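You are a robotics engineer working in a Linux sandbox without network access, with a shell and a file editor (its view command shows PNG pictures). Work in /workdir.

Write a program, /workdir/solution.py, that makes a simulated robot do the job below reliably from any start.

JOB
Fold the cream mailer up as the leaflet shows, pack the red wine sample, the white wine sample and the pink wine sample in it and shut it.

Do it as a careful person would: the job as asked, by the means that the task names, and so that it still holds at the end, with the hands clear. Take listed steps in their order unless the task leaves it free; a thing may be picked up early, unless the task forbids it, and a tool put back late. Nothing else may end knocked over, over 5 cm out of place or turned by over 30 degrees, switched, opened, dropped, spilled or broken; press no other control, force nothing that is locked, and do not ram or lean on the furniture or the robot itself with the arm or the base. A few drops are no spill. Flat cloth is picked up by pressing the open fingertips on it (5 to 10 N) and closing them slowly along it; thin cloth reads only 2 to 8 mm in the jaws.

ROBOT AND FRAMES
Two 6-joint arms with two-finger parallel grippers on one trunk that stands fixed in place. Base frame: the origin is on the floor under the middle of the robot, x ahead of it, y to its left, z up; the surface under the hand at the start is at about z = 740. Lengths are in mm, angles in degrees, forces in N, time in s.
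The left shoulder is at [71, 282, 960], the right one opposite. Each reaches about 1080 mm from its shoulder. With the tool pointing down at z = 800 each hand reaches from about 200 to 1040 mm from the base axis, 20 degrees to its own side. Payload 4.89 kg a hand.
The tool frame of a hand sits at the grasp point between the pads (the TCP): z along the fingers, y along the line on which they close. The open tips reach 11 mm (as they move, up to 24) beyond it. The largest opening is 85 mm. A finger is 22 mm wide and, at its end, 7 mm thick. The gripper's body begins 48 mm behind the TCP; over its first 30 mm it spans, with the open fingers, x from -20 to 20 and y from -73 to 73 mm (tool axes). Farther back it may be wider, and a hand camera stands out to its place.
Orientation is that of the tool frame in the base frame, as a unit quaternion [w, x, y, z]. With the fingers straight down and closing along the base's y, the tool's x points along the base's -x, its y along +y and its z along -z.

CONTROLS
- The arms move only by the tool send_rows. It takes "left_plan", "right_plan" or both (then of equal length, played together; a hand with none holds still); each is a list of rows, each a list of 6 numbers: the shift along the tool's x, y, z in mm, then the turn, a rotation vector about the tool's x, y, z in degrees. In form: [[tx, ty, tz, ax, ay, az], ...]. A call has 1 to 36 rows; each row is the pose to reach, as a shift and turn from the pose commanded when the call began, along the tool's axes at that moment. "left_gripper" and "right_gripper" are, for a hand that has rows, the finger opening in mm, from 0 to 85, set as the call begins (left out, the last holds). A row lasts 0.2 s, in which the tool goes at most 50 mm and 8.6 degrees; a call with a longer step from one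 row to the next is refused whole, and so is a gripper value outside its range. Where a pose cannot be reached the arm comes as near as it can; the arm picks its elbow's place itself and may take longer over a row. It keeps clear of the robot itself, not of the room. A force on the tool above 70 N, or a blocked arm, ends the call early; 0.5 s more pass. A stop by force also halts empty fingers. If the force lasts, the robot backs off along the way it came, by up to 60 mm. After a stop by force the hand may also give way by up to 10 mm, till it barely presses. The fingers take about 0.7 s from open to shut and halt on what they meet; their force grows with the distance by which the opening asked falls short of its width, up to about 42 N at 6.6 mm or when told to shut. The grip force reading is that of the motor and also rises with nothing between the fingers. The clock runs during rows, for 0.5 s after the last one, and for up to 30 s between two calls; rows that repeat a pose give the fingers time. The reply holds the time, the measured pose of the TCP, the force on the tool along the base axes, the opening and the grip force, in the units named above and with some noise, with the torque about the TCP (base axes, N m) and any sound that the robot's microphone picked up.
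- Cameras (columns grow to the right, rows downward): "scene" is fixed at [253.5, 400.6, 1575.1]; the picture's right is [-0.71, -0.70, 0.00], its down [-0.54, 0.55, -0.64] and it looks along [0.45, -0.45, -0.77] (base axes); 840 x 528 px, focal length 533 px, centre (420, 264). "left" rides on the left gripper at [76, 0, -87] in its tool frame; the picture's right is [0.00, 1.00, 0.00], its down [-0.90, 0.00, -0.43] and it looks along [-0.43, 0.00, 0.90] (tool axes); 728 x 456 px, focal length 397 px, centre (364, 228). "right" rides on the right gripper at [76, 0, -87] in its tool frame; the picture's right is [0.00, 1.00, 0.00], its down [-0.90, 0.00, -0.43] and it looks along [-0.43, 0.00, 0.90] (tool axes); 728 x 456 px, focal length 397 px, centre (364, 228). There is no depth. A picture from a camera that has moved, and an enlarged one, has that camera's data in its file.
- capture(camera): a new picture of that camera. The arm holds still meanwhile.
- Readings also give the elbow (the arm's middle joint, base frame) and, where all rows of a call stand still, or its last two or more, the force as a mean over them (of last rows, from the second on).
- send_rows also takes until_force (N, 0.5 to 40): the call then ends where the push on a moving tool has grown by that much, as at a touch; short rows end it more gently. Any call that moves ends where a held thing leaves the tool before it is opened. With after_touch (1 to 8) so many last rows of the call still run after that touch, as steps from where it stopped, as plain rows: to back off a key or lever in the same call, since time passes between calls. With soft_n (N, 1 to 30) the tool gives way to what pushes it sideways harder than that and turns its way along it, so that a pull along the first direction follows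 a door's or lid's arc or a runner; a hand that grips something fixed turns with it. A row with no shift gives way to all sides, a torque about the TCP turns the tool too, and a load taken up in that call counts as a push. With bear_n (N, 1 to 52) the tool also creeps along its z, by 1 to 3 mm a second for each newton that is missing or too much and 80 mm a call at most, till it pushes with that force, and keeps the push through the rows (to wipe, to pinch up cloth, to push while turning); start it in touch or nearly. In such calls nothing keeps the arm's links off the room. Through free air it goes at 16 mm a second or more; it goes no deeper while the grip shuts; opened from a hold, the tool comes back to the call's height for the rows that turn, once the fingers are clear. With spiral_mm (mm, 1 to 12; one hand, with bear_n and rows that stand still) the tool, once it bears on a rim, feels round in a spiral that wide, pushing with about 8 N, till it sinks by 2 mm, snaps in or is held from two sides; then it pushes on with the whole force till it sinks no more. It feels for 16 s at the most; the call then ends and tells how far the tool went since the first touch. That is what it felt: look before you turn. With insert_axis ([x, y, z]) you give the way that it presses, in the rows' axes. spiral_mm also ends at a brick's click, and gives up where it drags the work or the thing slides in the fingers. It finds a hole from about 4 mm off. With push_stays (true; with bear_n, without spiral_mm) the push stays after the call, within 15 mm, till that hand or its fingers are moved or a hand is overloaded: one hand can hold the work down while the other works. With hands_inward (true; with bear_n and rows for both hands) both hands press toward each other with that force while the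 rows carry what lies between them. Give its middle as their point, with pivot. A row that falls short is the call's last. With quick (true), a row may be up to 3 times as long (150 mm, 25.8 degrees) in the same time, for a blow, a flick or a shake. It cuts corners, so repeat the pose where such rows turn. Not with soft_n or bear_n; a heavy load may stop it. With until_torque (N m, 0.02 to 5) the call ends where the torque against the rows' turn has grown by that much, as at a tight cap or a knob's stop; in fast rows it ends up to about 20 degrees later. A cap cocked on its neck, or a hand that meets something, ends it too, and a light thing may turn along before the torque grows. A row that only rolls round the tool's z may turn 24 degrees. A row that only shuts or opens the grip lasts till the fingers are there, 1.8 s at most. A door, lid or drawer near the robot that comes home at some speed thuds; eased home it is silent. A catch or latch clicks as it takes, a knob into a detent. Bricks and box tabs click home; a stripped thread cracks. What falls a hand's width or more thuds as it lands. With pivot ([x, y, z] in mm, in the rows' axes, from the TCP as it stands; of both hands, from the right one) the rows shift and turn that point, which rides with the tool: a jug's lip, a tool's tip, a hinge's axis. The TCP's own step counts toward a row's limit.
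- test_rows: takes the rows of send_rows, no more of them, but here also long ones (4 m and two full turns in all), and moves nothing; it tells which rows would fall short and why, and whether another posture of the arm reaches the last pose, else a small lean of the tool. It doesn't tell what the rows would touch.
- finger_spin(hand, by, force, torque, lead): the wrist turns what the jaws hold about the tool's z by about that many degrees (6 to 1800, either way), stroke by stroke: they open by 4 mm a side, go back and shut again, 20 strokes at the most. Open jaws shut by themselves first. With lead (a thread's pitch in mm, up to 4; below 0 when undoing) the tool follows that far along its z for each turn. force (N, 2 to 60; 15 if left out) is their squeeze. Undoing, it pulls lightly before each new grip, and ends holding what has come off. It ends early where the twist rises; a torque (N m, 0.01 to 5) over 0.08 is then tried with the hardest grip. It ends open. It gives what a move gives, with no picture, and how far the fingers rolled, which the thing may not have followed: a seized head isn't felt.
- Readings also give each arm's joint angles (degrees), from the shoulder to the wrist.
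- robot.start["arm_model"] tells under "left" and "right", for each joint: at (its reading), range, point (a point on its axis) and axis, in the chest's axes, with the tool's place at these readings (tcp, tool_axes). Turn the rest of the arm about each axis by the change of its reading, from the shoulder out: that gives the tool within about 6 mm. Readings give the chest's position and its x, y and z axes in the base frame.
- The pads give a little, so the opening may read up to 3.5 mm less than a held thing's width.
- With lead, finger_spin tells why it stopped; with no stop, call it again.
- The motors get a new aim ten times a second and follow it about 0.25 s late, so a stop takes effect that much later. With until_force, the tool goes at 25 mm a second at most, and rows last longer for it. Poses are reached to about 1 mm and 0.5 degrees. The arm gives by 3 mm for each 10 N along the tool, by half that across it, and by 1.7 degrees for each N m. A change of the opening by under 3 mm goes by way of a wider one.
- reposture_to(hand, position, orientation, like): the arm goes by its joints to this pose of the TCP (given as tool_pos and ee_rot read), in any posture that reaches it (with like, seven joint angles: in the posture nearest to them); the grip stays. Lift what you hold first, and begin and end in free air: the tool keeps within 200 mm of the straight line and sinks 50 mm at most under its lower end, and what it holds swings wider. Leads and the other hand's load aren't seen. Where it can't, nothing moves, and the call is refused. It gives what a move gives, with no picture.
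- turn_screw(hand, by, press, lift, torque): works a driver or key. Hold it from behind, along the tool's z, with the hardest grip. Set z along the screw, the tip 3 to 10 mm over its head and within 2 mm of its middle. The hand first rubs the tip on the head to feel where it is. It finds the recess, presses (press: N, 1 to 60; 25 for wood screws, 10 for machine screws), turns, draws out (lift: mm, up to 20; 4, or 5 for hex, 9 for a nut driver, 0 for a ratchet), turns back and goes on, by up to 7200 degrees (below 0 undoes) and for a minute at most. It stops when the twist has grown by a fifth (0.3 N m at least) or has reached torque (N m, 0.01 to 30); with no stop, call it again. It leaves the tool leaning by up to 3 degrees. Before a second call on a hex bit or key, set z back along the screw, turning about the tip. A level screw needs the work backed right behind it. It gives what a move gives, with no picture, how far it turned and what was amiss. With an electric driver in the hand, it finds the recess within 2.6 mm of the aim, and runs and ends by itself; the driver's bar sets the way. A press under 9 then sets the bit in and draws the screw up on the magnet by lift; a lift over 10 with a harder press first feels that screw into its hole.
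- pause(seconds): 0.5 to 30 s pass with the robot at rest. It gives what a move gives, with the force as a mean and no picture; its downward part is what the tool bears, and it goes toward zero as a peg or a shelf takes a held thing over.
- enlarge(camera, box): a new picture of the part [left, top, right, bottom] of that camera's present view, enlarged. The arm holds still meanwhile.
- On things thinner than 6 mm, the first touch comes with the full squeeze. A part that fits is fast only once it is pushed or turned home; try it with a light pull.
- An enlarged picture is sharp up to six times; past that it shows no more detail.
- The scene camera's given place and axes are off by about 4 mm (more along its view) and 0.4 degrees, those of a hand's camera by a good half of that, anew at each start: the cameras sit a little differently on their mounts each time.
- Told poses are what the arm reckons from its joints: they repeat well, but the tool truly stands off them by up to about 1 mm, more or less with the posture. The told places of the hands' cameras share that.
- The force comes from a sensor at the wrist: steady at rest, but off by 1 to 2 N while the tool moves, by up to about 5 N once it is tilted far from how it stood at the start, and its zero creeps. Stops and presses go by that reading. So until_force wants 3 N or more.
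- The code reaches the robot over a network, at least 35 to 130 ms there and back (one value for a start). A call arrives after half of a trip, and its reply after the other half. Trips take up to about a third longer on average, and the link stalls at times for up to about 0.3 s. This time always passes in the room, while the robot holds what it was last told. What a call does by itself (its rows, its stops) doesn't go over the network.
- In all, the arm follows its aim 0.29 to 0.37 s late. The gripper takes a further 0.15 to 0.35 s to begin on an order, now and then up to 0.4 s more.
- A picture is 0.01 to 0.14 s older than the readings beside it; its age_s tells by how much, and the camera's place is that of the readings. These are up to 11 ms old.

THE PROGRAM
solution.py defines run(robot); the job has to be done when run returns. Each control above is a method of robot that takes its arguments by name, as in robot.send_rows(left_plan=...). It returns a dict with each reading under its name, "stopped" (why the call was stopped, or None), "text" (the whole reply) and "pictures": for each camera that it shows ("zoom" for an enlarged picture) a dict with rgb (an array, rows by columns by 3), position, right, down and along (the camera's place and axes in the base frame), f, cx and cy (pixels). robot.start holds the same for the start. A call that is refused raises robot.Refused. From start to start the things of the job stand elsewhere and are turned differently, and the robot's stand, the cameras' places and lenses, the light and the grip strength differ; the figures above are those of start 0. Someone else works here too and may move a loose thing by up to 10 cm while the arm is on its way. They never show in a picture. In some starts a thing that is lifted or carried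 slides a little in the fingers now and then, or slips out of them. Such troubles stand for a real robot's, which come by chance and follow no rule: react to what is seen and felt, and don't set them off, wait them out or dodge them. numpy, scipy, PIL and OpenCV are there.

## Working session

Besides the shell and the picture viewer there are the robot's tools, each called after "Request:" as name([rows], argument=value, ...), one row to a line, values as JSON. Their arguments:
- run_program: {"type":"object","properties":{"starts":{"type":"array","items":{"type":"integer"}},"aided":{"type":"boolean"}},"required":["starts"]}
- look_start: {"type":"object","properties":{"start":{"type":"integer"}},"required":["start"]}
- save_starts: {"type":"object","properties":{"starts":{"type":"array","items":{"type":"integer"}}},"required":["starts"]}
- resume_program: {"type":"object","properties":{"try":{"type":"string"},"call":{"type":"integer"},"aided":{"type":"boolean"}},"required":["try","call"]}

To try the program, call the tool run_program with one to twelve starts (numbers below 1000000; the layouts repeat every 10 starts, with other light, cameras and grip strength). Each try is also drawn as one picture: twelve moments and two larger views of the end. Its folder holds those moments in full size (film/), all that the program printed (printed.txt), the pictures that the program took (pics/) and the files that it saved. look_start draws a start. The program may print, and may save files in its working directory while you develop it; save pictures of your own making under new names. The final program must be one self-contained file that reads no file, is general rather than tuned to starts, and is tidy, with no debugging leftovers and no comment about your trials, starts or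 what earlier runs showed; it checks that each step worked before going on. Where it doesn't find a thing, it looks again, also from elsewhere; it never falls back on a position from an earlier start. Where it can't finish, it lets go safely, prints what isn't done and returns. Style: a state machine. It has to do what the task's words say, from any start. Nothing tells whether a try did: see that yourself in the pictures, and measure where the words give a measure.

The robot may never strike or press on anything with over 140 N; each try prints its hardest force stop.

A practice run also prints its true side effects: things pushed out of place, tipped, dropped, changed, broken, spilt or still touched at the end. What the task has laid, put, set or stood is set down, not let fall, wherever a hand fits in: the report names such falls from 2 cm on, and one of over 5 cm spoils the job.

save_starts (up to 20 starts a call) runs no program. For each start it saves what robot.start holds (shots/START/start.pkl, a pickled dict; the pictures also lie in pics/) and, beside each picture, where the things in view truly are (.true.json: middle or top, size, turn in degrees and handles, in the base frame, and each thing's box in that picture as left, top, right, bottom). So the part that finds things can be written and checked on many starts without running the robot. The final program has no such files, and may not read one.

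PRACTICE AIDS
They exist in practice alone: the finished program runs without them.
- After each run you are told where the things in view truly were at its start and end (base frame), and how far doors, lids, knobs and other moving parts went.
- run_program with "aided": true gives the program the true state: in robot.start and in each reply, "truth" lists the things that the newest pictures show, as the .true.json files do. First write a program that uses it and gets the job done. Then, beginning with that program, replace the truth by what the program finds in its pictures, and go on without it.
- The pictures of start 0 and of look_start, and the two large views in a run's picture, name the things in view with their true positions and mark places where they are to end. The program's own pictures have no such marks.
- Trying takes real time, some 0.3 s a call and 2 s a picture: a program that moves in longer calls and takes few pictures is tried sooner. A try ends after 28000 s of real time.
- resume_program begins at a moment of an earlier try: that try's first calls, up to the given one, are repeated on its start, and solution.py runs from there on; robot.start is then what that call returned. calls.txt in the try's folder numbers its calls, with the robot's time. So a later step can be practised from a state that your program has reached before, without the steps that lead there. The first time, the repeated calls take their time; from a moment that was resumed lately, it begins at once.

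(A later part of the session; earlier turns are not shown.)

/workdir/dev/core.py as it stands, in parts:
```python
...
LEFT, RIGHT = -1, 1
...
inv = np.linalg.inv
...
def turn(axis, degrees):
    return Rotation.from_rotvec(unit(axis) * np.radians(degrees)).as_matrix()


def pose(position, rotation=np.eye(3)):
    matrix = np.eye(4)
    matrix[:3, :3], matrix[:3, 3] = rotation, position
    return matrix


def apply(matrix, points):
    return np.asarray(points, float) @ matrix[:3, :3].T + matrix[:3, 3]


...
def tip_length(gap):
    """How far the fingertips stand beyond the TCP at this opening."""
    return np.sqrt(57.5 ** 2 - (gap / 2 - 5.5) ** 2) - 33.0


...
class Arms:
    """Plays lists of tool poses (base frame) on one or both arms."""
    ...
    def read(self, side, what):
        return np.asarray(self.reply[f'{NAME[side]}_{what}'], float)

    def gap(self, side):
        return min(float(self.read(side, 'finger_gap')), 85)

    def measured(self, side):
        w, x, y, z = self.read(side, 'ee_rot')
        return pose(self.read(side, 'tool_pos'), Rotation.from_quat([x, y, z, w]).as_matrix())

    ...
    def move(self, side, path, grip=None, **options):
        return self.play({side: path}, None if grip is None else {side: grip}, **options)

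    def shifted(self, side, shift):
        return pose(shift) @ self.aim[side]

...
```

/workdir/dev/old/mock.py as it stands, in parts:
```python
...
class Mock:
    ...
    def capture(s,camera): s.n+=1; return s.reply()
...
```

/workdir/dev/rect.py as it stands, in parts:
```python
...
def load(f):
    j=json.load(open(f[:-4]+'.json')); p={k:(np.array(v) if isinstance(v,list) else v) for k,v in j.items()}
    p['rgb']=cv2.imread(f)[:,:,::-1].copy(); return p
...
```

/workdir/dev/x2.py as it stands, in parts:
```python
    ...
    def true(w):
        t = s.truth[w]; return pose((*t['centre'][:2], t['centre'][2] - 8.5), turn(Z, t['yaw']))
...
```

```bash
cd /workdir/dev; grep -n "seen\|truth" ../runs/054_start103/trace.txt | cut -c1-250; grep "close_lid\|nudge\|release\| lay " ../runs/054_start103/trace.txt | cut -c1-170 | tail -42; sed -n 236,262p ../runs/053_start103/calls.txt | tr '\n' ';'
```

```text
208:#232   seen [('red', array([62.,  4.]), 4)]
209:#232   truth [('red', array([63.3,  2.3, 11. ]), 1)]
233:#259   seen [('white', array([-62.,   6.]), -4), ('red', array([62.,  4.]), 4)]
234:#259   truth [('red', array([63.3,  2.3, 11. ]), 1), ('white', array([-61.7,   4.8,  11. ]), -4)]
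254:#282   seen [('pink', array([-3.,  1.]), 0), ('red', array([64.,  3.]), 4), ('white', array([-67.,   6.]), -4)]
255:#282   truth [('red', array([65.2,  2.1, 11. ]), 2), ('white', array([-65.8,   4.6,  11. ]), -4), ('pink', array([-0.8, -0.7, 11. ]), 0)]
#47 t=70 release | l[-110.2   47.6  336.9] F[ 0.2 -0.2  0.3] g0.0 | r*[463.6 152.6   5.4] F[0.2 0.2 2.6] g45.9 
#48 t=72 release | l[-110.1   47.6  336.9] F[ 0.2 -0.   0.5] g0.0 | r*[463.5 152.5   4.8] F[ 0.1 -0.7  0.3] g50.0 
#217 t=422 lay | l*[-239.6   -5.7   31.5] F[-0.  -0.2 -0.1] g45.9 | r[189.9 -36.1 309.3] F[ 2.  -1.4 -0.1] g0.0 
#220 t=425 lay | l*[26.5 -7.9 35.3] F[ 0.4  0.4 -0.2] g45.9 | r[189.9 -36.1 309.4] F[ 1.5 -0.7  0.4] g0.0 
#221 t=427 lay | l*[26.7 -7.7 13.4] F[ 0.1 -0.3  0. ] g45.9 | r[189.9 -36.1 309.3] F[ 1.1 -1.2  0. ] g0.0 
#222 t=428 release | l*[26.4 -8.   9.6] F[ 0.6 -0.4  2.8] g45.9 | r[189.9 -36.1 309.3] F[ 1.6 -1.5  0.4] g0.0 
#223 t=430 release | l*[26.7 -8.1  9.3] F[ 0.5 -0.5  0.5] g50.0 | r[189.9 -36.1 309.3] F[ 1.6 -1.3  0.3] g0.0 
#224 t=431 lay | l*[26.6 -7.9 35.7] F[-0.1 -0.7  0.1] g50.0 | r[189.9 -36.  309.3] F[ 1.6 -1.2  0. ] g0.0 
#225 t=433 nudge | l*[-15.5  -5.5  30.9] F[ 0.3 -0.5  0.2] g0.0 | r[189.7 -36.1 309.3] F[ 1.6 -1.2  0.8] g0.0 
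#226 t=434 nudge | l*[-15.5  -5.6   8.8] F[ 0.3 -0.2  0.2] g0.0 | r[189.9 -36.1 309.3] F[ 1.7 -1.2  0.7] g0.0 
#227 t=437 nudge | l*[27.6 -5.7  8.5] F[ 0.1 -0.6  0.1] g0.0 | r[189.9 -36.1 309.3] F[ 1.4 -1.2  0.3] g0.0 
#228 t=438 nudge | l*[18.4 -5.4 40.9] F[-0.1 -0.2  0.4] g0.0 | r[189.9 -36.1 309.3] F[ 1.9 -0.7  0.3] g0.0 
#244 t=466 lay | l*[-240.1   -5.7   31.2] F[-0.1  0.  -0.4] g45.9 | r[189.8 -29.  309.4] F[ 1.6 -0.6  0.1] g0.0 
#247 t=469 lay | l*[-25.8  -4.6  35.2] F[ 0.1 -0.9  0.2] g45.9 | r[189.8 -29.1 309.4] F[ 1.4 -1.2  0.3] g0.0 
#248 t=470 lay | l*[-25.8  -4.3  14.2] F[0.5 0.1 0. ] g45.9 | r[189.7 -28.9 309.3] F[ 1.6 -1.1  0.8] g0.0 
#249 t=472 release | l*[-25.8  -4.3   9.4] F[ 0.2 -0.1  1.2] g45.9 | r[189.7 -28.9 309.3] F[ 1.3 -1.5  0.6] g0.0 
#250 t=473 release | l*[-25.7  -4.6   9.2] F[0.3 0.4 0.4] g50.0 | r[189.7 -28.9 309.3] F[ 1.8 -1.3  0.9] g0.0 
#251 t=475 lay | l*[-26.   -4.6  36. ] F[ 0.2 -0.6  0.3] g50.0 | r[189.7 -28.9 309.3] F[ 1.6 -0.7  0.7] g0.0 
#252 t=476 nudge | l*[16.3 -6.  30.9] F[ 0.4 -0.3  0.4] g0.0 | r[189.7 -28.9 309.3] F[ 2.1 -1.3  0.7] g0.0 
#253 t=478 nudge | l*[16.2 -5.5  8.8] F[ 0.4 -0.4  0.2] g0.0 | r[189.7 -28.9 309.3] F[ 2.4 -1.   0.6] g0.0 
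#254 t=480 nudge | l*[-26.4  -5.6   9.1] F[ 0.1 -0.2  0.2] g0.0 | r[189.7 -28.9 309.3] F[ 1.8 -1.3  0.7] g0.0 
#255 t=482 nudge | l*[-17.9  -5.6  40.9] F[ 0.5 -0.3  0.1] g0.0 | r[189.6 -28.9 309.3] F[ 2.2 -1.2 -0.2] g0.0 
#271 t=508 lay | l[-189.6  -29.8  311.2] F[ 0.1 -0.4  0.1] g0.0 | r*[239.3  -4.2  29.8] F[ 1.8 -0.8 -0.5] g45.9 
#274 t=512 lay | l[-189.7  -29.8  311.2] F[ 0.2 -0.4 -0.2] g0.0 | r*[-0.9 -5.9 33.4] F[ 0.6 -1.1  0.2] g45.9 
#275 t=513 lay | l[-189.7  -29.8  311.2] F[ 0.2 -0.5  0.1] g0.0 | r*[-0.8 -5.5 13.1] F[ 1.1 -0.9 -0.5] g45.9 
#276 t=515 release | l[-189.6  -29.7  311.1] F[ 0.6 -0.2 -0.1] g0.0 | r*[-0.9 -5.3  7.8] F[ 1.  -0.5  1.4] g45.9 
#277 t=517 release | l[-189.6  -29.8  311.1] F[ 0.4 -0.4  0.2] g0.0 | r*[-0.9 -5.5  8.4] F[ 1.2 -0.6  0.9] g50.0 
#278 t=518 lay | l[-189.6  -29.8  311.2] F[ 0.3  0.3 -0.2] g0.0 | r*[-0.9 -5.9 34.5] F[ 0.9 -0.6 -0.1] g50.0 
#320 t=611 close_lid | l*[  1.   83.5 267.2] F[-0.2 -0.1  0.3] g31.8 | r[188.  -29.1 310.3] F[ 1.8 -0.7 -0.2] g0.0 
#324 t=619 close_lid | l*[  0.6  83.6 216.8] F[ 0.4 -0.4  0.7] g31.8 | r[21.  76.8 45.1] F[ 4.7 -0.4  0.1] g0.0 
#325 t=622 close_lid | l*[  0.8  22.9 152.7] F[-0.4 -2.1  7.3] g32.6 | r[21.  76.7 45.3] F[ 4.3 -0.5 -0.1] g0.0 
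#326 t=626 close_lid | l*[  0.5 -24.6  88. ] F[ 0.3 -1.   4.2] g33.3 | r[21.1 76.8 45.2] F[ 4.8 -0.9  0.2] g0.0 
#327 t=628 close_lid | l*[  2.  -29.6  96.9] F[0.8 0.3 2.5] g31.8 | r[20.9 76.7 47.2] F[ 5.1 -0.2  2. ] g0.0 ['stopped in row 7 (left hand): the held thing left the tool;
#328 t=630 close_lid | l*[ -1.2 -27.6  97.1] F[-0.1 -0.6  3.5] g31.8 | r*[21.  76.4 43.6] F[ 5.   1.  -0.2] g0.0 
#329 t=634 close_lid | l*[ -1.1 -40.1  67.8] F[0.1 0.2 1.9] g31.8 | r[20.8 76.2 43.5] F[ 5.1 -0.4 -0.1] g0.0 
#330 t=635 close_lid | l*[ -1.3 -39.7  79.2] F[ 0.5 -0.4 -0.2] g31.8 | r[20.8 76.2 43.5] F[ 5.1 -0.4  0.3] g0.0 
#331 t=637 close_lid | l*[ -1.3 -40.4 198.6] F[-0.2  0.1 -0.1] g31.8 | r*[186.2 100.5  86.1] F[ 5.3 -0.9  0.2] g0.0 
236 459.3 s send_rows;237 461.9 s send_rows;238 462.0 s capture;239 464.5 s send_rows;240 464.6 s capture;241 466.9 s send_rows;242 468.5 s send_rows;243 470.6 s send_rows;244 471.8 s send_rows;245 474.5 s send_rows;246 474.6 s capture;247 474.8 s capture;248 478.0 s send_rows;249 479.6 s send_rows;250 480.9 s send_rows;251 482.7 s send_rows;252 484.1 s send_rows;253 486.4 s send_rows;254 489.1 s send_rows;255 489.2 s capture;256 489.4 s capture;257 495.0 s send_rows;258 495.1 s capture;259 496.3 s send_rows;260 498.2 s send_rows;261 501.8 s send_rows;262 506.6 s send_rows;
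```

```bash
cd /workdir/dev; cat > probe103.py <<'E'
def run(robot):
    np.set_printoptions(precision=1, suppress=True, linewidth=200)
    a = Arms(robot); T = {}
    def look(tag):
        for cam in ('left', 'right'):
            r = robot.capture(camera=cam)
            T.update({t['name']: t for t in r.get('truth') or []})
        b = T['cream mailer']; B = pose(b['centre'], turn(Z, b['yaw']))
        print(tag, [(n[:3], apply(inv(B), t['centre']), round(t['yaw'] - b['yaw'])) for n, t in T.items() if n.endswith('sample')],
              'gap', a.gap(RIGHT), 'tip', apply(inv(B) @ a.measured(RIGHT), [0, 0, tip_length(a.gap(RIGHT))]), 'z', B[:3, :3].T @ a.measured(RIGHT)[:3, 2], a.read(RIGHT, 'force'))
    look('at 250')
    a.move(RIGHT, [a.aim[RIGHT]], grip=50)
    look('opened')
    a.move(RIGHT, [a.aim[RIGHT]], rest=3)
    look('later')
    a.move(RIGHT, [a.shifted(RIGHT, 26 * Z)], speed=12)
    look('up')
E
cat core.py probe103.py > ../solution.py
```

```text
(no output)
```

Request:
resume_program(try="053_start103", call=250, aided=true)

```text
start 103: the program ran to its end; ended at 487 s after 11 calls; force stops 0; side effects: none; picture: runs/055_start103/film.png
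truly, at the start (base frame, mm): cream mailer middle [714.0, 83.0, 741.0], turned -84.0 degrees; red wine sample middle [801.0, 374.0, 748.0], turned -155.0 degrees; cream mailer inside top [718.0, 84.0, 743.0], turned -84.0 degrees; white wine sample middle [1004.0, 289.0, 748.0], turned -152.0 degrees; pink wine sample middle [980.0, -104.0, 748.0], turned -32.0 degrees; cream mailer right inner wall middle [737.0, -123.0, 741.0], turned to 0.0 degrees (shut 90.0, open 0.0); cream mailer left front ear middle [611.0, 198.0, 741.0], turned to -0.0 degrees (shut 90.0, open 0.0); cream mailer right wall top middle [734.0, -88.0, 741.0], turned to 0.0 degrees (shut 90.0, open 0.0); cream mailer right front ear middle [639.0, -52.0, 741.0], turned to -0.0 degrees (shut 90.0, open 0.0); cream mailer right outer wall middle [730.0, -52.0, 741.0], turned to -0.0 degrees (shut 90.0, open 0.0); cream mailer left inner wall middle [691.0, 289.0, 741.0], turned to 0.0 degrees (shut 90.0, open 0.0); cream mailer left wall top middle [695.0, 254.0, 741.0], turned to 0.0 degrees (shut 90.0, open 0.0); cream mailer left outer wall middle [699.0, 218.0, 741.0], turned to -0.0 degrees (shut 90.0, open 0.0); cream mailer right back ear middle [818.0, -32.0, 741.0], turned to 0.0 degrees (shut 90.0, open 0.0); cream mailer front wall middle [624.0, 73.0, 741.0], turned to 0.0 degrees (shut 90.0, open 0.0); cream mailer left back ear middle [789.0, 218.0, 741.0], turned to 0.0 degrees (shut 90.0, open 0.0)
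truly, at the end (base frame, mm): cream mailer middle [694.0, 18.0, 741.0], turned -89.0 degrees; red wine sample middle [696.0, -47.0, 751.0], turned -89.0 degrees; cream mailer inside top [698.0, 18.0, 743.0], turned -89.0 degrees; white wine sample middle [694.0, 85.0, 751.0], turned -89.0 degrees; pink wine sample middle [694.0, 19.0, 751.0], turned -89.0 degrees; cream mailer front wall middle [636.0, 17.0, 774.0], turned to 90.8 degrees (shut 90.0, open 0.0); cream mailer back wall middle [755.0, 19.0, 774.0], turned to 84.4 degrees (shut 90.0, open 0.0); cream mailer left inner wall middle [692.0, 114.0, 775.0], turned to 91.5 degrees (shut 90.0, open 0.0); cream mailer right inner wall middle [696.0, -78.0, 775.0], turned to 95.3 degrees (shut 90.0, open 0.0); cream mailer left wall top middle [692.0, 118.0, 807.0], turned to 87.9 degrees (shut 90.0, open 0.0); cream mailer right wall top middle [696.0, -82.0, 807.0], turned to 84.1 degrees (shut 90.0, open 0.0); cream mailer left outer wall middle [692.0, 122.0, 774.0], turned to 89.6 degrees (shut 90.0, open 0.0); cream mailer lid middle [764.0, 19.0, 863.0], turned to -0.5 degrees (shut 90.0, open 0.0); cream mailer right outer wall middle [696.0, -85.0, 774.0], turned to 89.6 degrees (shut 90.0, open 0.0); cream mailer right back ear middle [731.0, -81.0, 775.0], turned to 89.5 degrees (shut 90.0, open 0.0); cream mailer left lid wing middle [762.0, 136.0, 863.0], turned to 0.0 degrees (shut 90.0, open 0.0)
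truly, parts that move: cream mailer right inner wall turns from 90 (shut) to 0 (open) degrees: 0 at the start, 0 to 110.5 on the way, 95.3 at the end; cream mailer left front ear turns from 90 (shut) to 0 (open) degrees: -0 at the start, -4 to 159.3 on the way, 89.5 at the end; cream mailer right wall top turns from 90 (shut) to 0 (open) degrees: 0 at the start, 0 to 91.4 on the way, 84.1 at the end; cream mailer right front ear turns from 90 (shut) to 0 (open) degrees: -0 at the start, -4 to 160.1 on the way, 89.5 at the end; cream mailer right outer wall turns from 90 (shut) to 0 (open) degrees: -0 at the start, -0 to 93.9 on the way, 89.6 at the end; cream mailer left inner wall turns from 90 (shut) to 0 (open) degrees: 0 at the start, 0 to 108.9 on the way, 91.5 at the end; cream mailer left wall top turns from 90 (shut) to 0 (open) degrees: 0 at the start, 0 to 98.9 on the way, 87.9 at the end; cream mailer left outer wall turns from 90 (shut) to 0 (open) degrees: -0 at the start, -0 to 92.7 on the way, 89.6 at the end
at 250 [('red', array([62. ,  0.9, 10. ]), -1), ('whi', array([-63. ,   1.1,  10. ]), 1), ('pin', array([-1.,  0., 11.]), 0)] gap 45.9 tip [-0.9 -7.1  7.1] z [-0.   0.2 -1. ] [-0.6 -0.7 -0.1]
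opened [('red', array([65. ,  0.9, 10. ]), 0), ('whi', array([-67. ,   1.2,  10. ]), 0), ('pin', array([-1.,  0., 10.]), 0)] gap 50.0 tip [-0.9 -7.2  7.8] z [-0.   0.2 -1. ] [-0.8 -0.5  0.4]
later [('red', array([65. ,  0.9, 10. ]), 0), ('whi', array([-67. ,   1.2,  10. ]), 0), ('pin', array([-1.,  0., 10.]), 0)] gap 50.0 tip [-0.9 -7.2  7.8] z [-0.   0.2 -1. ] [-0.4 -0.9  0.8]
up [('red', array([65. ,  0.9, 10. ]), 0), ('whi', array([-67. ,   1.2,  10. ]), 0), ('pin', array([-1.,  0., 10.]), 0)] gap 50.0 tip [-0.8 -6.9 33.7] z [-0.   0.2 -1. ] [-0.9 -0.6 -0.2]
```

```bash
cd /workdir/dev; python3 - <<'E'
import json,glob
f=sorted(glob.glob('/workdir/shots/*/pics/*scene.true.json'))[0]
d=json.load(open(f)); d=d if isinstance(d,list) else d.get('things',d)
for t in d:
    if 'sample' in t['name'] or 'wing' in t['name']: print({k:v for k,v in t.items() if k!='box'})
E
sed -i 's/grip=50)/grip=53, rest=3)/' probe103.py; cat core.py probe103.py > ../solution.py
```

```text
{'name': 'red wine sample', 'centre': [688.0, 323.0, 748.0], 'size': [46.0, 96.0, 17.0], 'yaw': -172.0, 'tilt': 0, 'foot_top_z': [740.0, 757.0]}
{'name': 'white wine sample', 'centre': [891.0, 257.0, 748.0], 'size': [46.0, 96.0, 17.0], 'yaw': -151.0, 'tilt': 0, 'foot_top_z': [740.0, 757.0]}
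{'name': 'pink wine sample', 'centre': [807.0, -398.0, 748.0], 'size': [46.0, 96.0, 17.0], 'yaw': 158.0, 'tilt': 0, 'foot_top_z': [740.0, 757.0]}
```

Request:
resume_program(try="053_start103", call=250, aided=true)

```text
start 103: the program ran to its end; ended at 487 s after 11 calls; force stops 0; side effects: none; picture: runs/056_start103/film.png
truly, at the start (base frame, mm): cream mailer middle [714.0, 83.0, 741.0], turned -84.0 degrees; red wine sample middle [801.0, 374.0, 748.0], turned -155.0 degrees; cream mailer inside top [718.0, 84.0, 743.0], turned -84.0 degrees; white wine sample middle [1004.0, 289.0, 748.0], turned -152.0 degrees; pink wine sample middle [980.0, -104.0, 748.0], turned -32.0 degrees; cream mailer right inner wall middle [737.0, -123.0, 741.0], turned to 0.0 degrees (shut 90.0, open 0.0); cream mailer left front ear middle [611.0, 198.0, 741.0], turned to -0.0 degrees (shut 90.0, open 0.0); cream mailer right wall top middle [734.0, -88.0, 741.0], turned to 0.0 degrees (shut 90.0, open 0.0); cream mailer right front ear middle [639.0, -52.0, 741.0], turned to -0.0 degrees (shut 90.0, open 0.0); cream mailer right outer wall middle [730.0, -52.0, 741.0], turned to -0.0 degrees (shut 90.0, open 0.0); cream mailer left inner wall middle [691.0, 289.0, 741.0], turned to 0.0 degrees (shut 90.0, open 0.0); cream mailer left wall top middle [695.0, 254.0, 741.0], turned to 0.0 degrees (shut 90.0, open 0.0); cream mailer left outer wall middle [699.0, 218.0, 741.0], turned to -0.0 degrees (shut 90.0, open 0.0); cream mailer right back ear middle [818.0, -32.0, 741.0], turned to 0.0 degrees (shut 90.0, open 0.0); cream mailer front wall middle [624.0, 73.0, 741.0], turned to 0.0 degrees (shut 90.0, open 0.0); cream mailer left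 back ear middle [789.0, 218.0, 741.0], turned to 0.0 degrees (shut 90.0, open 0.0)
truly, at the end (base frame, mm): cream mailer middle [694.0, 18.0, 741.0], turned -89.0 degrees; red wine sample middle [696.0, -47.0, 751.0], turned -89.0 degrees; cream mailer inside top [698.0, 18.0, 743.0], turned -89.0 degrees; white wine sample middle [694.0, 85.0, 751.0], turned -89.0 degrees; pink wine sample middle [694.0, 19.0, 751.0], turned -89.0 degrees; cream mailer front wall middle [636.0, 17.0, 774.0], turned to 90.8 degrees (shut 90.0, open 0.0); cream mailer back wall middle [755.0, 19.0, 774.0], turned to 84.4 degrees (shut 90.0, open 0.0); cream mailer left inner wall middle [692.0, 114.0, 775.0], turned to 91.5 degrees (shut 90.0, open 0.0); cream mailer right inner wall middle [696.0, -78.0, 775.0], turned to 95.3 degrees (shut 90.0, open 0.0); cream mailer left wall top middle [692.0, 118.0, 807.0], turned to 87.9 degrees (shut 90.0, open 0.0); cream mailer right wall top middle [696.0, -82.0, 807.0], turned to 84.1 degrees (shut 90.0, open 0.0); cream mailer left outer wall middle [692.0, 122.0, 774.0], turned to 89.6 degrees (shut 90.0, open 0.0); cream mailer lid middle [764.0, 19.0, 863.0], turned to -0.5 degrees (shut 90.0, open 0.0); cream mailer right outer wall middle [696.0, -85.0, 774.0], turned to 89.6 degrees (shut 90.0, open 0.0); cream mailer right back ear middle [731.0, -81.0, 775.0], turned to 89.5 degrees (shut 90.0, open 0.0); cream mailer left lid wing middle [762.0, 136.0, 863.0], turned to 0.0 degrees (shut 90.0, open 0.0)
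truly, parts that move: cream mailer right inner wall turns from 90 (shut) to 0 (open) degrees: 0 at the start, 0 to 95.3 on the way, 95.3 at the end; cream mailer left front ear turns from 90 (shut) to 0 (open) degrees: -0 at the start, -0 to -0 on the way, -0 at the end; cream mailer right wall top turns from 90 (shut) to 0 (open) degrees: 0 at the start, 0 to 84.1 on the way, 84.1 at the end; cream mailer right front ear turns from 90 (shut) to 0 (open) degrees: -0 at the start, -0 to -0 on the way, -0 at the end; cream mailer right outer wall turns from 90 (shut) to 0 (open) degrees: -0 at the start, -0 to 89.6 on the way, 89.6 at the end; cream mailer left inner wall turns from 90 (shut) to 0 (open) degrees: 0 at the start, 0 to 91.5 on the way, 91.5 at the end; cream mailer left wall top turns from 90 (shut) to 0 (open) degrees: 0 at the start, 0 to 87.9 on the way, 87.9 at the end; cream mailer left outer wall turns from 90 (shut) to 0 (open) degrees: -0 at the start, -0 to 89.6 on the way, 89.6 at the end
at 250 [('red', array([62. ,  0.9, 10. ]), -1), ('whi', array([-63. ,   1.1,  10. ]), 1), ('pin', array([-1.,  0., 11.]), 0)] gap 45.9 tip [-0.9 -7.1  7.1] z [-0.   0.2 -1. ] [-0.6 -0.7 -0.1]
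opened [('red', array([65. ,  0.9, 10. ]), 0), ('whi', array([-67. ,   1.2,  10. ]), 0), ('pin', array([-1.,  0., 10.]), 0)] gap 52.9 tip [-0.9 -7.4  8.3] z [-0.   0.2 -1. ] [-0.8 -0.8  0.2]
later [('red', array([65. ,  0.9, 10. ]), 0), ('whi', array([-67. ,   1.2,  10. ]), 0), ('pin', array([-1.,  0., 10.]), 0)] gap 52.9 tip [-0.9 -7.4  8.3] z [-0.   0.2 -1. ] [-0.7 -0.8  0.5]
up [('red', array([65. ,  0.9, 10. ]), 0), ('whi', array([-67. ,   1.2,  10. ]), 0), ('pin', array([-1.,  0., 10.]), 0)] gap 52.9 tip [-0.4 -7.3 34.3] z [-0.   0.2 -1. ] [-0.8 -0.4 -0.2]
```

```bash
cd /workdir/dev; for r in 052_start30 052_start31 052_start32 052_start35 052_start39 052_start43; do echo $r; grep " release " ../runs/$r/trace.txt | tail -2 | cut -c1-150; grep "  truth" ../runs/$r/trace.txt | tail -2 | cut -c1-200; done
python3 - <<'E'
s=open('/workdir/dev/probe103.py').read()
s=s.replace("""    a.move(RIGHT, [a.aim[RIGHT]], grip=53, rest=3)
    look('opened')
    a.move(RIGHT, [a.aim[RIGHT]], rest=3)
    look('later')
""","""    for g in (40, 44, 48, 52):
        a.move(RIGHT, [a.aim[RIGHT]], grip=g, rest=3)
        look(f'{g} {a.read(RIGHT, "finger_force")}')
""")
open('/workdir/dev/probe103.py','w').write(s)
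E
cat core.py probe103.py > ../solution.py
```

```text
052_start30
#253 t=480 release | l[-191.8  -21.8  309.7] F[-1.6 -2.2 -0.3] g0.0 | r*[-0.4 12.9  8.8] F[-0.1  0.8  2.4] g46.0 
#254 t=482 release | l[-191.7  -21.7  309.7] F[-1.6 -1.6 -0.3] g0.0 | r*[-0.5 12.5  8.1] F[-0.9  0.1  0. ] g50.0 
#236   truth [('red', array([61.9,  5.9, 11. ]), -1), ('white', array([-63.3,   4.2,  11. ]), 2)]
#259   truth [('red', array([63. ,  5.7, 11. ]), -1), ('white', array([-65.2,   4.2,  11. ]), 2), ('pink', array([-1.1,  6.4, 11. ]), 181)]
052_start31
#251 t=463 release | l[-190.7  -21.6  309.9] F[0.4 0.3 1.4] g0.0 | r*[ 0.6 -6.4  7. ] F[0.3 0.5 1.2] g45.9 
#252 t=465 release | l[-190.7  -21.6  309.8] F[0.4 0.6 1.6] g0.0 | r*[ 0.4 -6.6  6.9] F[ 0.4 -0.1 -0.1] g50.4 
#234   truth [('red', array([60.7,  3.4, 11. ]), 179), ('white', array([-62.5,   0.8,  11. ]), 1)]
#257   truth [('red', array([62.9,  4.1, 11. ]), 180), ('white', array([-62.3,   0.5,  11. ]), 1), ('pink', array([ 0.8,  3.3, 11. ]), 0)]
052_start32
#278 t=512 release | l[-191.5  -22.6  309.9] F[-0.4  0.2  0.1] g0.0 | r*[-0.4 -4.2  9.1] F[0.7 1.2 2.9] g46.1 
#279 t=514 release | l[-191.5  -22.5  309.9] F[-0.2  0.1  0.2] g0.0 | r*[-0.4 -4.2  8. ] F[-0.1 -0.2 -0.2] g49.9 
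#261   truth [('red', array([62.2,  4.8, 11. ]), 180), ('white', array([-63. ,   3.2,  11. ]), 1)]
#284   truth [('red', array([65.6,  6.2, 11. ]), 182), ('white', array([-65.7,   3.8,  11. ]), 1), ('pink', array([ 0.4,  3.9, 11. ]), 0)]
052_start35
#308 t=563 release | l[-189.7  -24.9  311. ] F[ 1.   0.2 -0.3] g0.0 | r*[-0.9 -3.6  9.4] F[-0.5 -0.2  3.6] g45.9 
#309 t=566 release | l[-189.7  -24.9  311.1] F[ 0.9  0.1 -0.2] g0.0 | r*[-1.1 -3.5  9. ] F[-0.1 -0.2  1. ] g49.9 
#285   truth [('red', array([63.8,  4.5, 11. ]), 182), ('white', array([-62.3,   4.6,  11. ]), 177)]
#314   truth [('red', array([64.7,  4.5, 11. ]), 182), ('white', array([-66.3,   5.8,  11. ]), 174), ('pink', array([-1.4,  2.7, 11. ]), 0)]
052_start39
#275 t=538 release | l[-191.6  -23.1  310.9] F[1.1 0.6 0.6] g0.0 | r*[ 0.5 14.3 10.8] F[ 0.9 -0.9  5.1] g45.8 
#276 t=541 release | l[-191.6  -22.9  310.8] F[0.7 0.8 0.9] g0.0 | r*[ 0.5 14.2 11.5] F[ 0.1 -0.   0.5] g50.0 
#258   truth [('red', array([62.9,  4.7, 11. ]), 179), ('white', array([-62.2,   3.8,  11. ]), 181)]
#281   truth [('red', array([63. ,  4.6, 11. ]), 179), ('white', array([-62.1,   4.8,  11. ]), 181), ('pink', array([ 1. ,  5.7, 11. ]), 180)]
052_start43
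#252 t=456 release | l[-190.6  -21.1  310.5] F[-0.4  0.8  0.6] g0.0 | r*[-0.6 -7.6  8.2] F[ 0.7 -1.3  1.8] g46.0 
#253 t=458 release | l[-190.6  -21.1  310.4] F[-0.4  1.   0.5] g0.0 | r*[-0.9 -7.5  6.8] F[ 0.5 -0.7 -0.5] g50.0 
#235   truth [('red', array([63. ,  2.4, 11. ]), -1), ('white', array([-61.1,   2.4,  11. ]), 0)]
#258   truth [('red', array([62.9,  2.4, 11. ]), -1), ('white', array([-62.3,   1.4,  11. ]), 0), ('pink', array([-1.3,  0.5, 11. ]), 0)]
```

Request:
resume_program(try="053_start103", call=250, aided=true)

```text
start 103: the program ran to its end; ended at 491 s after 17 calls; force stops 0; side effects: none; picture: runs/057_start103/film.png
truly, at the start (base frame, mm): cream mailer middle [714.0, 83.0, 741.0], turned -84.0 degrees; red wine sample middle [801.0, 374.0, 748.0], turned -155.0 degrees; cream mailer inside top [718.0, 84.0, 743.0], turned -84.0 degrees; white wine sample middle [1004.0, 289.0, 748.0], turned -152.0 degrees; pink wine sample middle [980.0, -104.0, 748.0], turned -32.0 degrees; cream mailer right inner wall middle [737.0, -123.0, 741.0], turned to 0.0 degrees (shut 90.0, open 0.0); cream mailer left front ear middle [611.0, 198.0, 741.0], turned to -0.0 degrees (shut 90.0, open 0.0); cream mailer right wall top middle [734.0, -88.0, 741.0], turned to 0.0 degrees (shut 90.0, open 0.0); cream mailer right front ear middle [639.0, -52.0, 741.0], turned to -0.0 degrees (shut 90.0, open 0.0); cream mailer right outer wall middle [730.0, -52.0, 741.0], turned to -0.0 degrees (shut 90.0, open 0.0); cream mailer left inner wall middle [691.0, 289.0, 741.0], turned to 0.0 degrees (shut 90.0, open 0.0); cream mailer left wall top middle [695.0, 254.0, 741.0], turned to 0.0 degrees (shut 90.0, open 0.0); cream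 mailer left outer wall middle [699.0, 218.0, 741.0], turned to -0.0 degrees (shut 90.0, open 0.0); cream mailer right back ear middle [818.0, -32.0, 741.0], turned to 0.0 degrees (shut 90.0, open 0.0); cream mailer front wall middle [624.0, 73.0, 741.0], turned to 0.0 degrees (shut 90.0, open 0.0); cream mailer left back ear middle [789.0, 218.0, 741.0], turned to 0.0 degrees (shut 90.0, open 0.0)
truly, at the end (base frame, mm): cream mailer middle [694.0, 18.0, 741.0], turned -89.0 degrees; red wine sample middle [696.0, -44.0, 751.0], turned -90.0 degrees; cream mailer inside top [698.0, 18.0, 743.0], turned -89.0 degrees; white wine sample middle [694.0, 82.0, 751.0], turned -88.0 degrees; pink wine sample middle [694.0, 19.0, 751.0], turned -89.0 degrees; cream mailer front wall middle [636.0, 17.0, 774.0], turned to 90.8 degrees (shut 90.0, open 0.0); cream mailer back wall middle [755.0, 19.0, 774.0], turned to 84.4 degrees (shut 90.0, open 0.0); cream mailer left inner wall middle [692.0, 114.0, 775.0], turned to 91.5 degrees (shut 90.0, open 0.0); cream mailer right inner wall middle [696.0, -78.0, 775.0], turned to 95.3 degrees (shut 90.0, open 0.0); cream mailer left wall top middle [692.0, 118.0, 807.0], turned to 87.9 degrees (shut 90.0, open 0.0); cream mailer right wall top middle [696.0, -82.0, 807.0], turned to 84.1 degrees (shut 90.0, open 0.0); cream mailer left outer wall middle [692.0, 122.0, 774.0], turned to 89.6 degrees (shut 90.0, open 0.0); cream mailer lid middle [765.0, 19.0, 863.0], turned to -0.5 degrees (shut 90.0, open 0.0); cream mailer right outer wall middle [696.0, -85.0, 774.0], turned to 89.6 degrees (shut 90.0, open 0.0); cream mailer right back ear middle [731.0, -81.0, 775.0], turned to 89.5 degrees (shut 90.0, open 0.0); cream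 mailer left lid wing middle [762.0, 136.0, 863.0], turned to 0.0 degrees (shut 90.0, open 0.0)
truly, parts that move: cream mailer right inner wall turns from 90 (shut) to 0 (open) degrees: 0 at the start, 0 to 95.3 on the way, 95.3 at the end; cream mailer left front ear turns from 90 (shut) to 0 (open) degrees: -0 at the start, -0 to -0 on the way, -0 at the end; cream mailer right wall top turns from 90 (shut) to 0 (open) degrees: 0 at the start, 0 to 84.1 on the way, 84.1 at the end; cream mailer right front ear turns from 90 (shut) to 0 (open) degrees: -0 at the start, -0 to -0 on the way, -0 at the end; cream mailer right outer wall turns from 90 (shut) to 0 (open) degrees: -0 at the start, -0 to 89.6 on the way, 89.6 at the end; cream mailer left inner wall turns from 90 (shut) to 0 (open) degrees: 0 at the start, 0 to 91.5 on the way, 91.5 at the end; cream mailer left wall top turns from 90 (shut) to 0 (open) degrees: 0 at the start, 0 to 87.9 on the way, 87.9 at the end; cream mailer left outer wall turns from 90 (shut) to 0 (open) degrees: -0 at the start, -0 to 89.6 on the way, 89.6 at the end
at 250 [('red', array([62. ,  0.9, 10. ]), -1), ('whi', array([-63. ,   1.1,  10. ]), 1), ('pin', array([-1.,  0., 11.]), 0)] gap 45.9 tip [-0.9 -7.1  7.1] z [-0.   0.2 -1. ] [-0.6 -0.7 -0.1]
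40 42.7 [('red', array([62. ,  0.9, 10. ]), -1), ('whi', array([-63. ,   1.1,  10. ]), 1), ('pin', array([-1.,  0., 11.]), 0)] gap 45.9 tip [-0.9 -7.2  7.1] z [-0.   0.2 -1. ] [-0.1 -0.5 -0.1]
44 12.3 [('red', array([62. ,  0.9, 10. ]), -1), ('whi', array([-63. ,   1.1,  10. ]), 1), ('pin', array([-1.,  0., 11.]), 0)] gap 45.9 tip [-0.9 -7.1  6.7] z [-0.   0.2 -1. ] [-0.2 -0.6  1.2]
48 0.0 [('red', array([62. ,  0.9, 10. ]), -1), ('whi', array([-63. ,   1.1,  10. ]), 1), ('pin', array([-1.,  0., 10.]), 0)] gap 48.5 tip [-0.9 -7.2  7.2] z [-0.   0.2 -1. ] [-0.6 -0.6  0.8]
52 0.1 [('red', array([62. ,  0.9, 10. ]), -1), ('whi', array([-64. ,   1.1,  10. ]), 1), ('pin', array([-1.,  0., 10.]), 0)] gap 52.5 tip [-0.9 -7.4  7.9] z [-0.   0.2 -1. ] [-0.1 -0.7  0.6]
up [('red', array([62. ,  0.9, 10. ]), -1), ('whi', array([-64. ,   1.1,  10. ]), 1), ('pin', array([-1.,  0., 10.]), 0)] gap 52.5 tip [-0.7 -7.1 34. ] z [-0.   0.2 -1. ] [-0.5 -0.7  0. ]
```

```bash
cd /workdir/dev; mkdir -p old/v53; cp core.py eyes.py bench.py st.py pk.py lid.py job.py dbg.py old/v53/
for r in ../runs/04[5-9]_* ../runs/052_* ../runs/054_*; do [ -f $r/trace.txt ] && grep " close_lid " $r/trace.txt | tail -3 | head -1 | cut -c1-75; done; cat vv.py | head -50; python3 res.py 054_start103
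```

```text
#384 t=688 close_lid | l*[ -0.5 -50.2  73.6] F[-0.3  2.1  8.2] g37.2 | r[21
#388 t=671 close_lid | l*[ -0.5 -47.5  68.8] F[ 0.8 -0.7  1. ] g36.1 | r[21
#351 t=642 close_lid | l*[ -0.7 -50.   69. ] F[-0.6 -0.6  1.9] g36.0 | r[20
#319 t=587 close_lid | l*[ -1.2 -47.6  68.9] F[-0.1  0.3  2.1] g36.0 | r[21
#380 t=672 close_lid | l*[ -0.3 -49.7  69.2] F[-0.4  0.5  1.1] g36.0 | r[22
#341 t=626 close_lid | l*[ -1.3 -53.1  68.6] F[ 0.5 -0.2  2.4] g36.1 | r[21
#306 t=549 close_lid | l*[ -0.4 -42.3  67.9] F[-0.1 -0.4  1.1] g32.0 | r[22
#383 t=670 close_lid | l*[  0.  -44.6  69.3] F[0.2 0.  2.8] g31.9 | r[21.8 
#306 t=597 close_lid | l*[  0.2 -47.1  68.8] F[-0.6  0.6  2.1] g32.0 | r[21
#304 t=575 close_lid | l*[ -0.2 -45.2  68.3] F[0.8 0.4 1.5] g31.9 | r[21.3 
#331 t=622 close_lid | l*[ -0.5 -42.3  68.6] F[-0.3 -0.6  4.2] g31.9 | r[22
#360 t=676 close_lid | l*[  0.1 -43.1  70.3] F[-0.1 -0.1  3. ] g31.9 | r[21
#327 t=655 close_lid | l*[ -0.4 -40.5  69.1] F[-0.5  0.6  2.4] g31.8 | r[22
#305 t=564 close_lid | l*[  0.8 -41.4  70. ] F[1.  0.8 2.6] g32.0 | r[21.3 
#329 t=634 close_lid | l*[ -1.1 -40.1  67.8] F[0.1 0.2 1.9] g31.8 | r[20.8 
"""offline access to logged views"""
import sys,pickle,glob,time; sys.path.insert(0,'/workdir/dev')
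for f in('core','eyes','bench','st','pk','lid','job'): exec(open(f'/workdir/dev/{f}.py').read())
from rect import load
np.set_printoptions(precision=1,suppress=True,linewidth=220)
def short(n):
    if n in ('cream mailer', 'floor'): return 'base'
    n = n.replace('cream mailer ', '').replace('lid wing', 'wing')
    return 'lid' if n == 'lid' else n.split()[0] if n.endswith('sample') else ''.join(w[0] for w in n.split())
LONG={short(n):n for n in MAILER.creases}
class Run:
    def __init__(s,name):
        s.dir=glob.glob(f'/workdir/runs/{name}*')[0]; s.d=pickle.load(open(s.dir+'/log.pkl','rb')); s.shots={x['n']:x for x in s.d['shots']}; s.log=s.d['log']; s.edge=s.d['edge']; s.name=name
        F=sorted(f for f in glob.glob(s.dir+'/pics/*.png') if 'scene' not in f); F=F[len(F)-len(s.shots):]; s.files=dict(zip(sorted(s.shots),F))
    def view(s,n):
        x=s.shots[n]; v=View(x['side'],load(s.files[n]),x['tool'],x['gap']); v.camera=v.told@x['mount']; v.n=n; return v
    def place(s,t): return pose((*t['centre'][:2],TABLE),turn(Z,t['yaw']))
    def mailer(s,n):
        T=s.shots[n]['truth']; return Thing(MAILER,s.place(T['base']),{LONG[k]:t['now'] for k,t in T.items() if k in LONG and 'now' in t})
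    def bottle(s,n,w):
        t=s.shots[n]['truth'][w]; return Thing(BOTTLE,pose((0,0,t['centre'][2]-748.4))@s.place(t))
def show(view,*things,zoom=1,box=None):
    im=np.uint8(np.clip(view.rgb,0,255)); im=cv2.resize(im,None,fx=zoom,fy=zoom,interpolation=cv2.INTER_CUBIC)
    for thing in things:
        t=Trace(view,thing); f,o=t.edges(6)
        for p,s,ol,ff,oo in zip(t.pixels,t.seen,t.outline,f,o):
            if s: cv2.circle(im,tuple(np.round((p+.5)*zoom-.5).astype(int).tolist()),2 if ol else 1,(0,0,255) if ff and abs(oo)<2.5 else (255,0,0) if ol else (255,0,255),-1)
    if box: im=im[int(box[1]*zoom):int(box[3]*zoom),int(box[0]*zoom):int(box[2]*zoom)].copy()
    cv2.putText(im,str(getattr(view,'n','')),(4,16),0,.55,(255,255,0),2)
    return im
def sheet(ims,cols,sc=1):
    ims=[cv2.resize(i,None,fx=sc,fy=sc,interpolation=cv2.INTER_AREA) for i in ims]
    while len(ims)%cols: ims.append(ims[0]*0)
    cv2.imwrite('/workdir/pics/m.png',np.vstack([np.hstack(ims[i:i+cols]) for i in range(0,len(ims),cols)])[:,:,::-1])
{0: 'survey', 9: 'make_room', 26: 'make_room', 49: 'place_blank', 63: 'align_cameras', 75: 'raise_back_wall', 94: 'raise_front_wall', 107: 'fold_ears', 139: 'raise_outer_walls', 165: 'roll_inner_walls', 205: 'fetch_bottle', 232: 'fetch_bottle', 259: 'fetch_bottle', 282: 'fold_wings', 306: 'fold_tuck_flap', 319: 'shut_lid'}
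```

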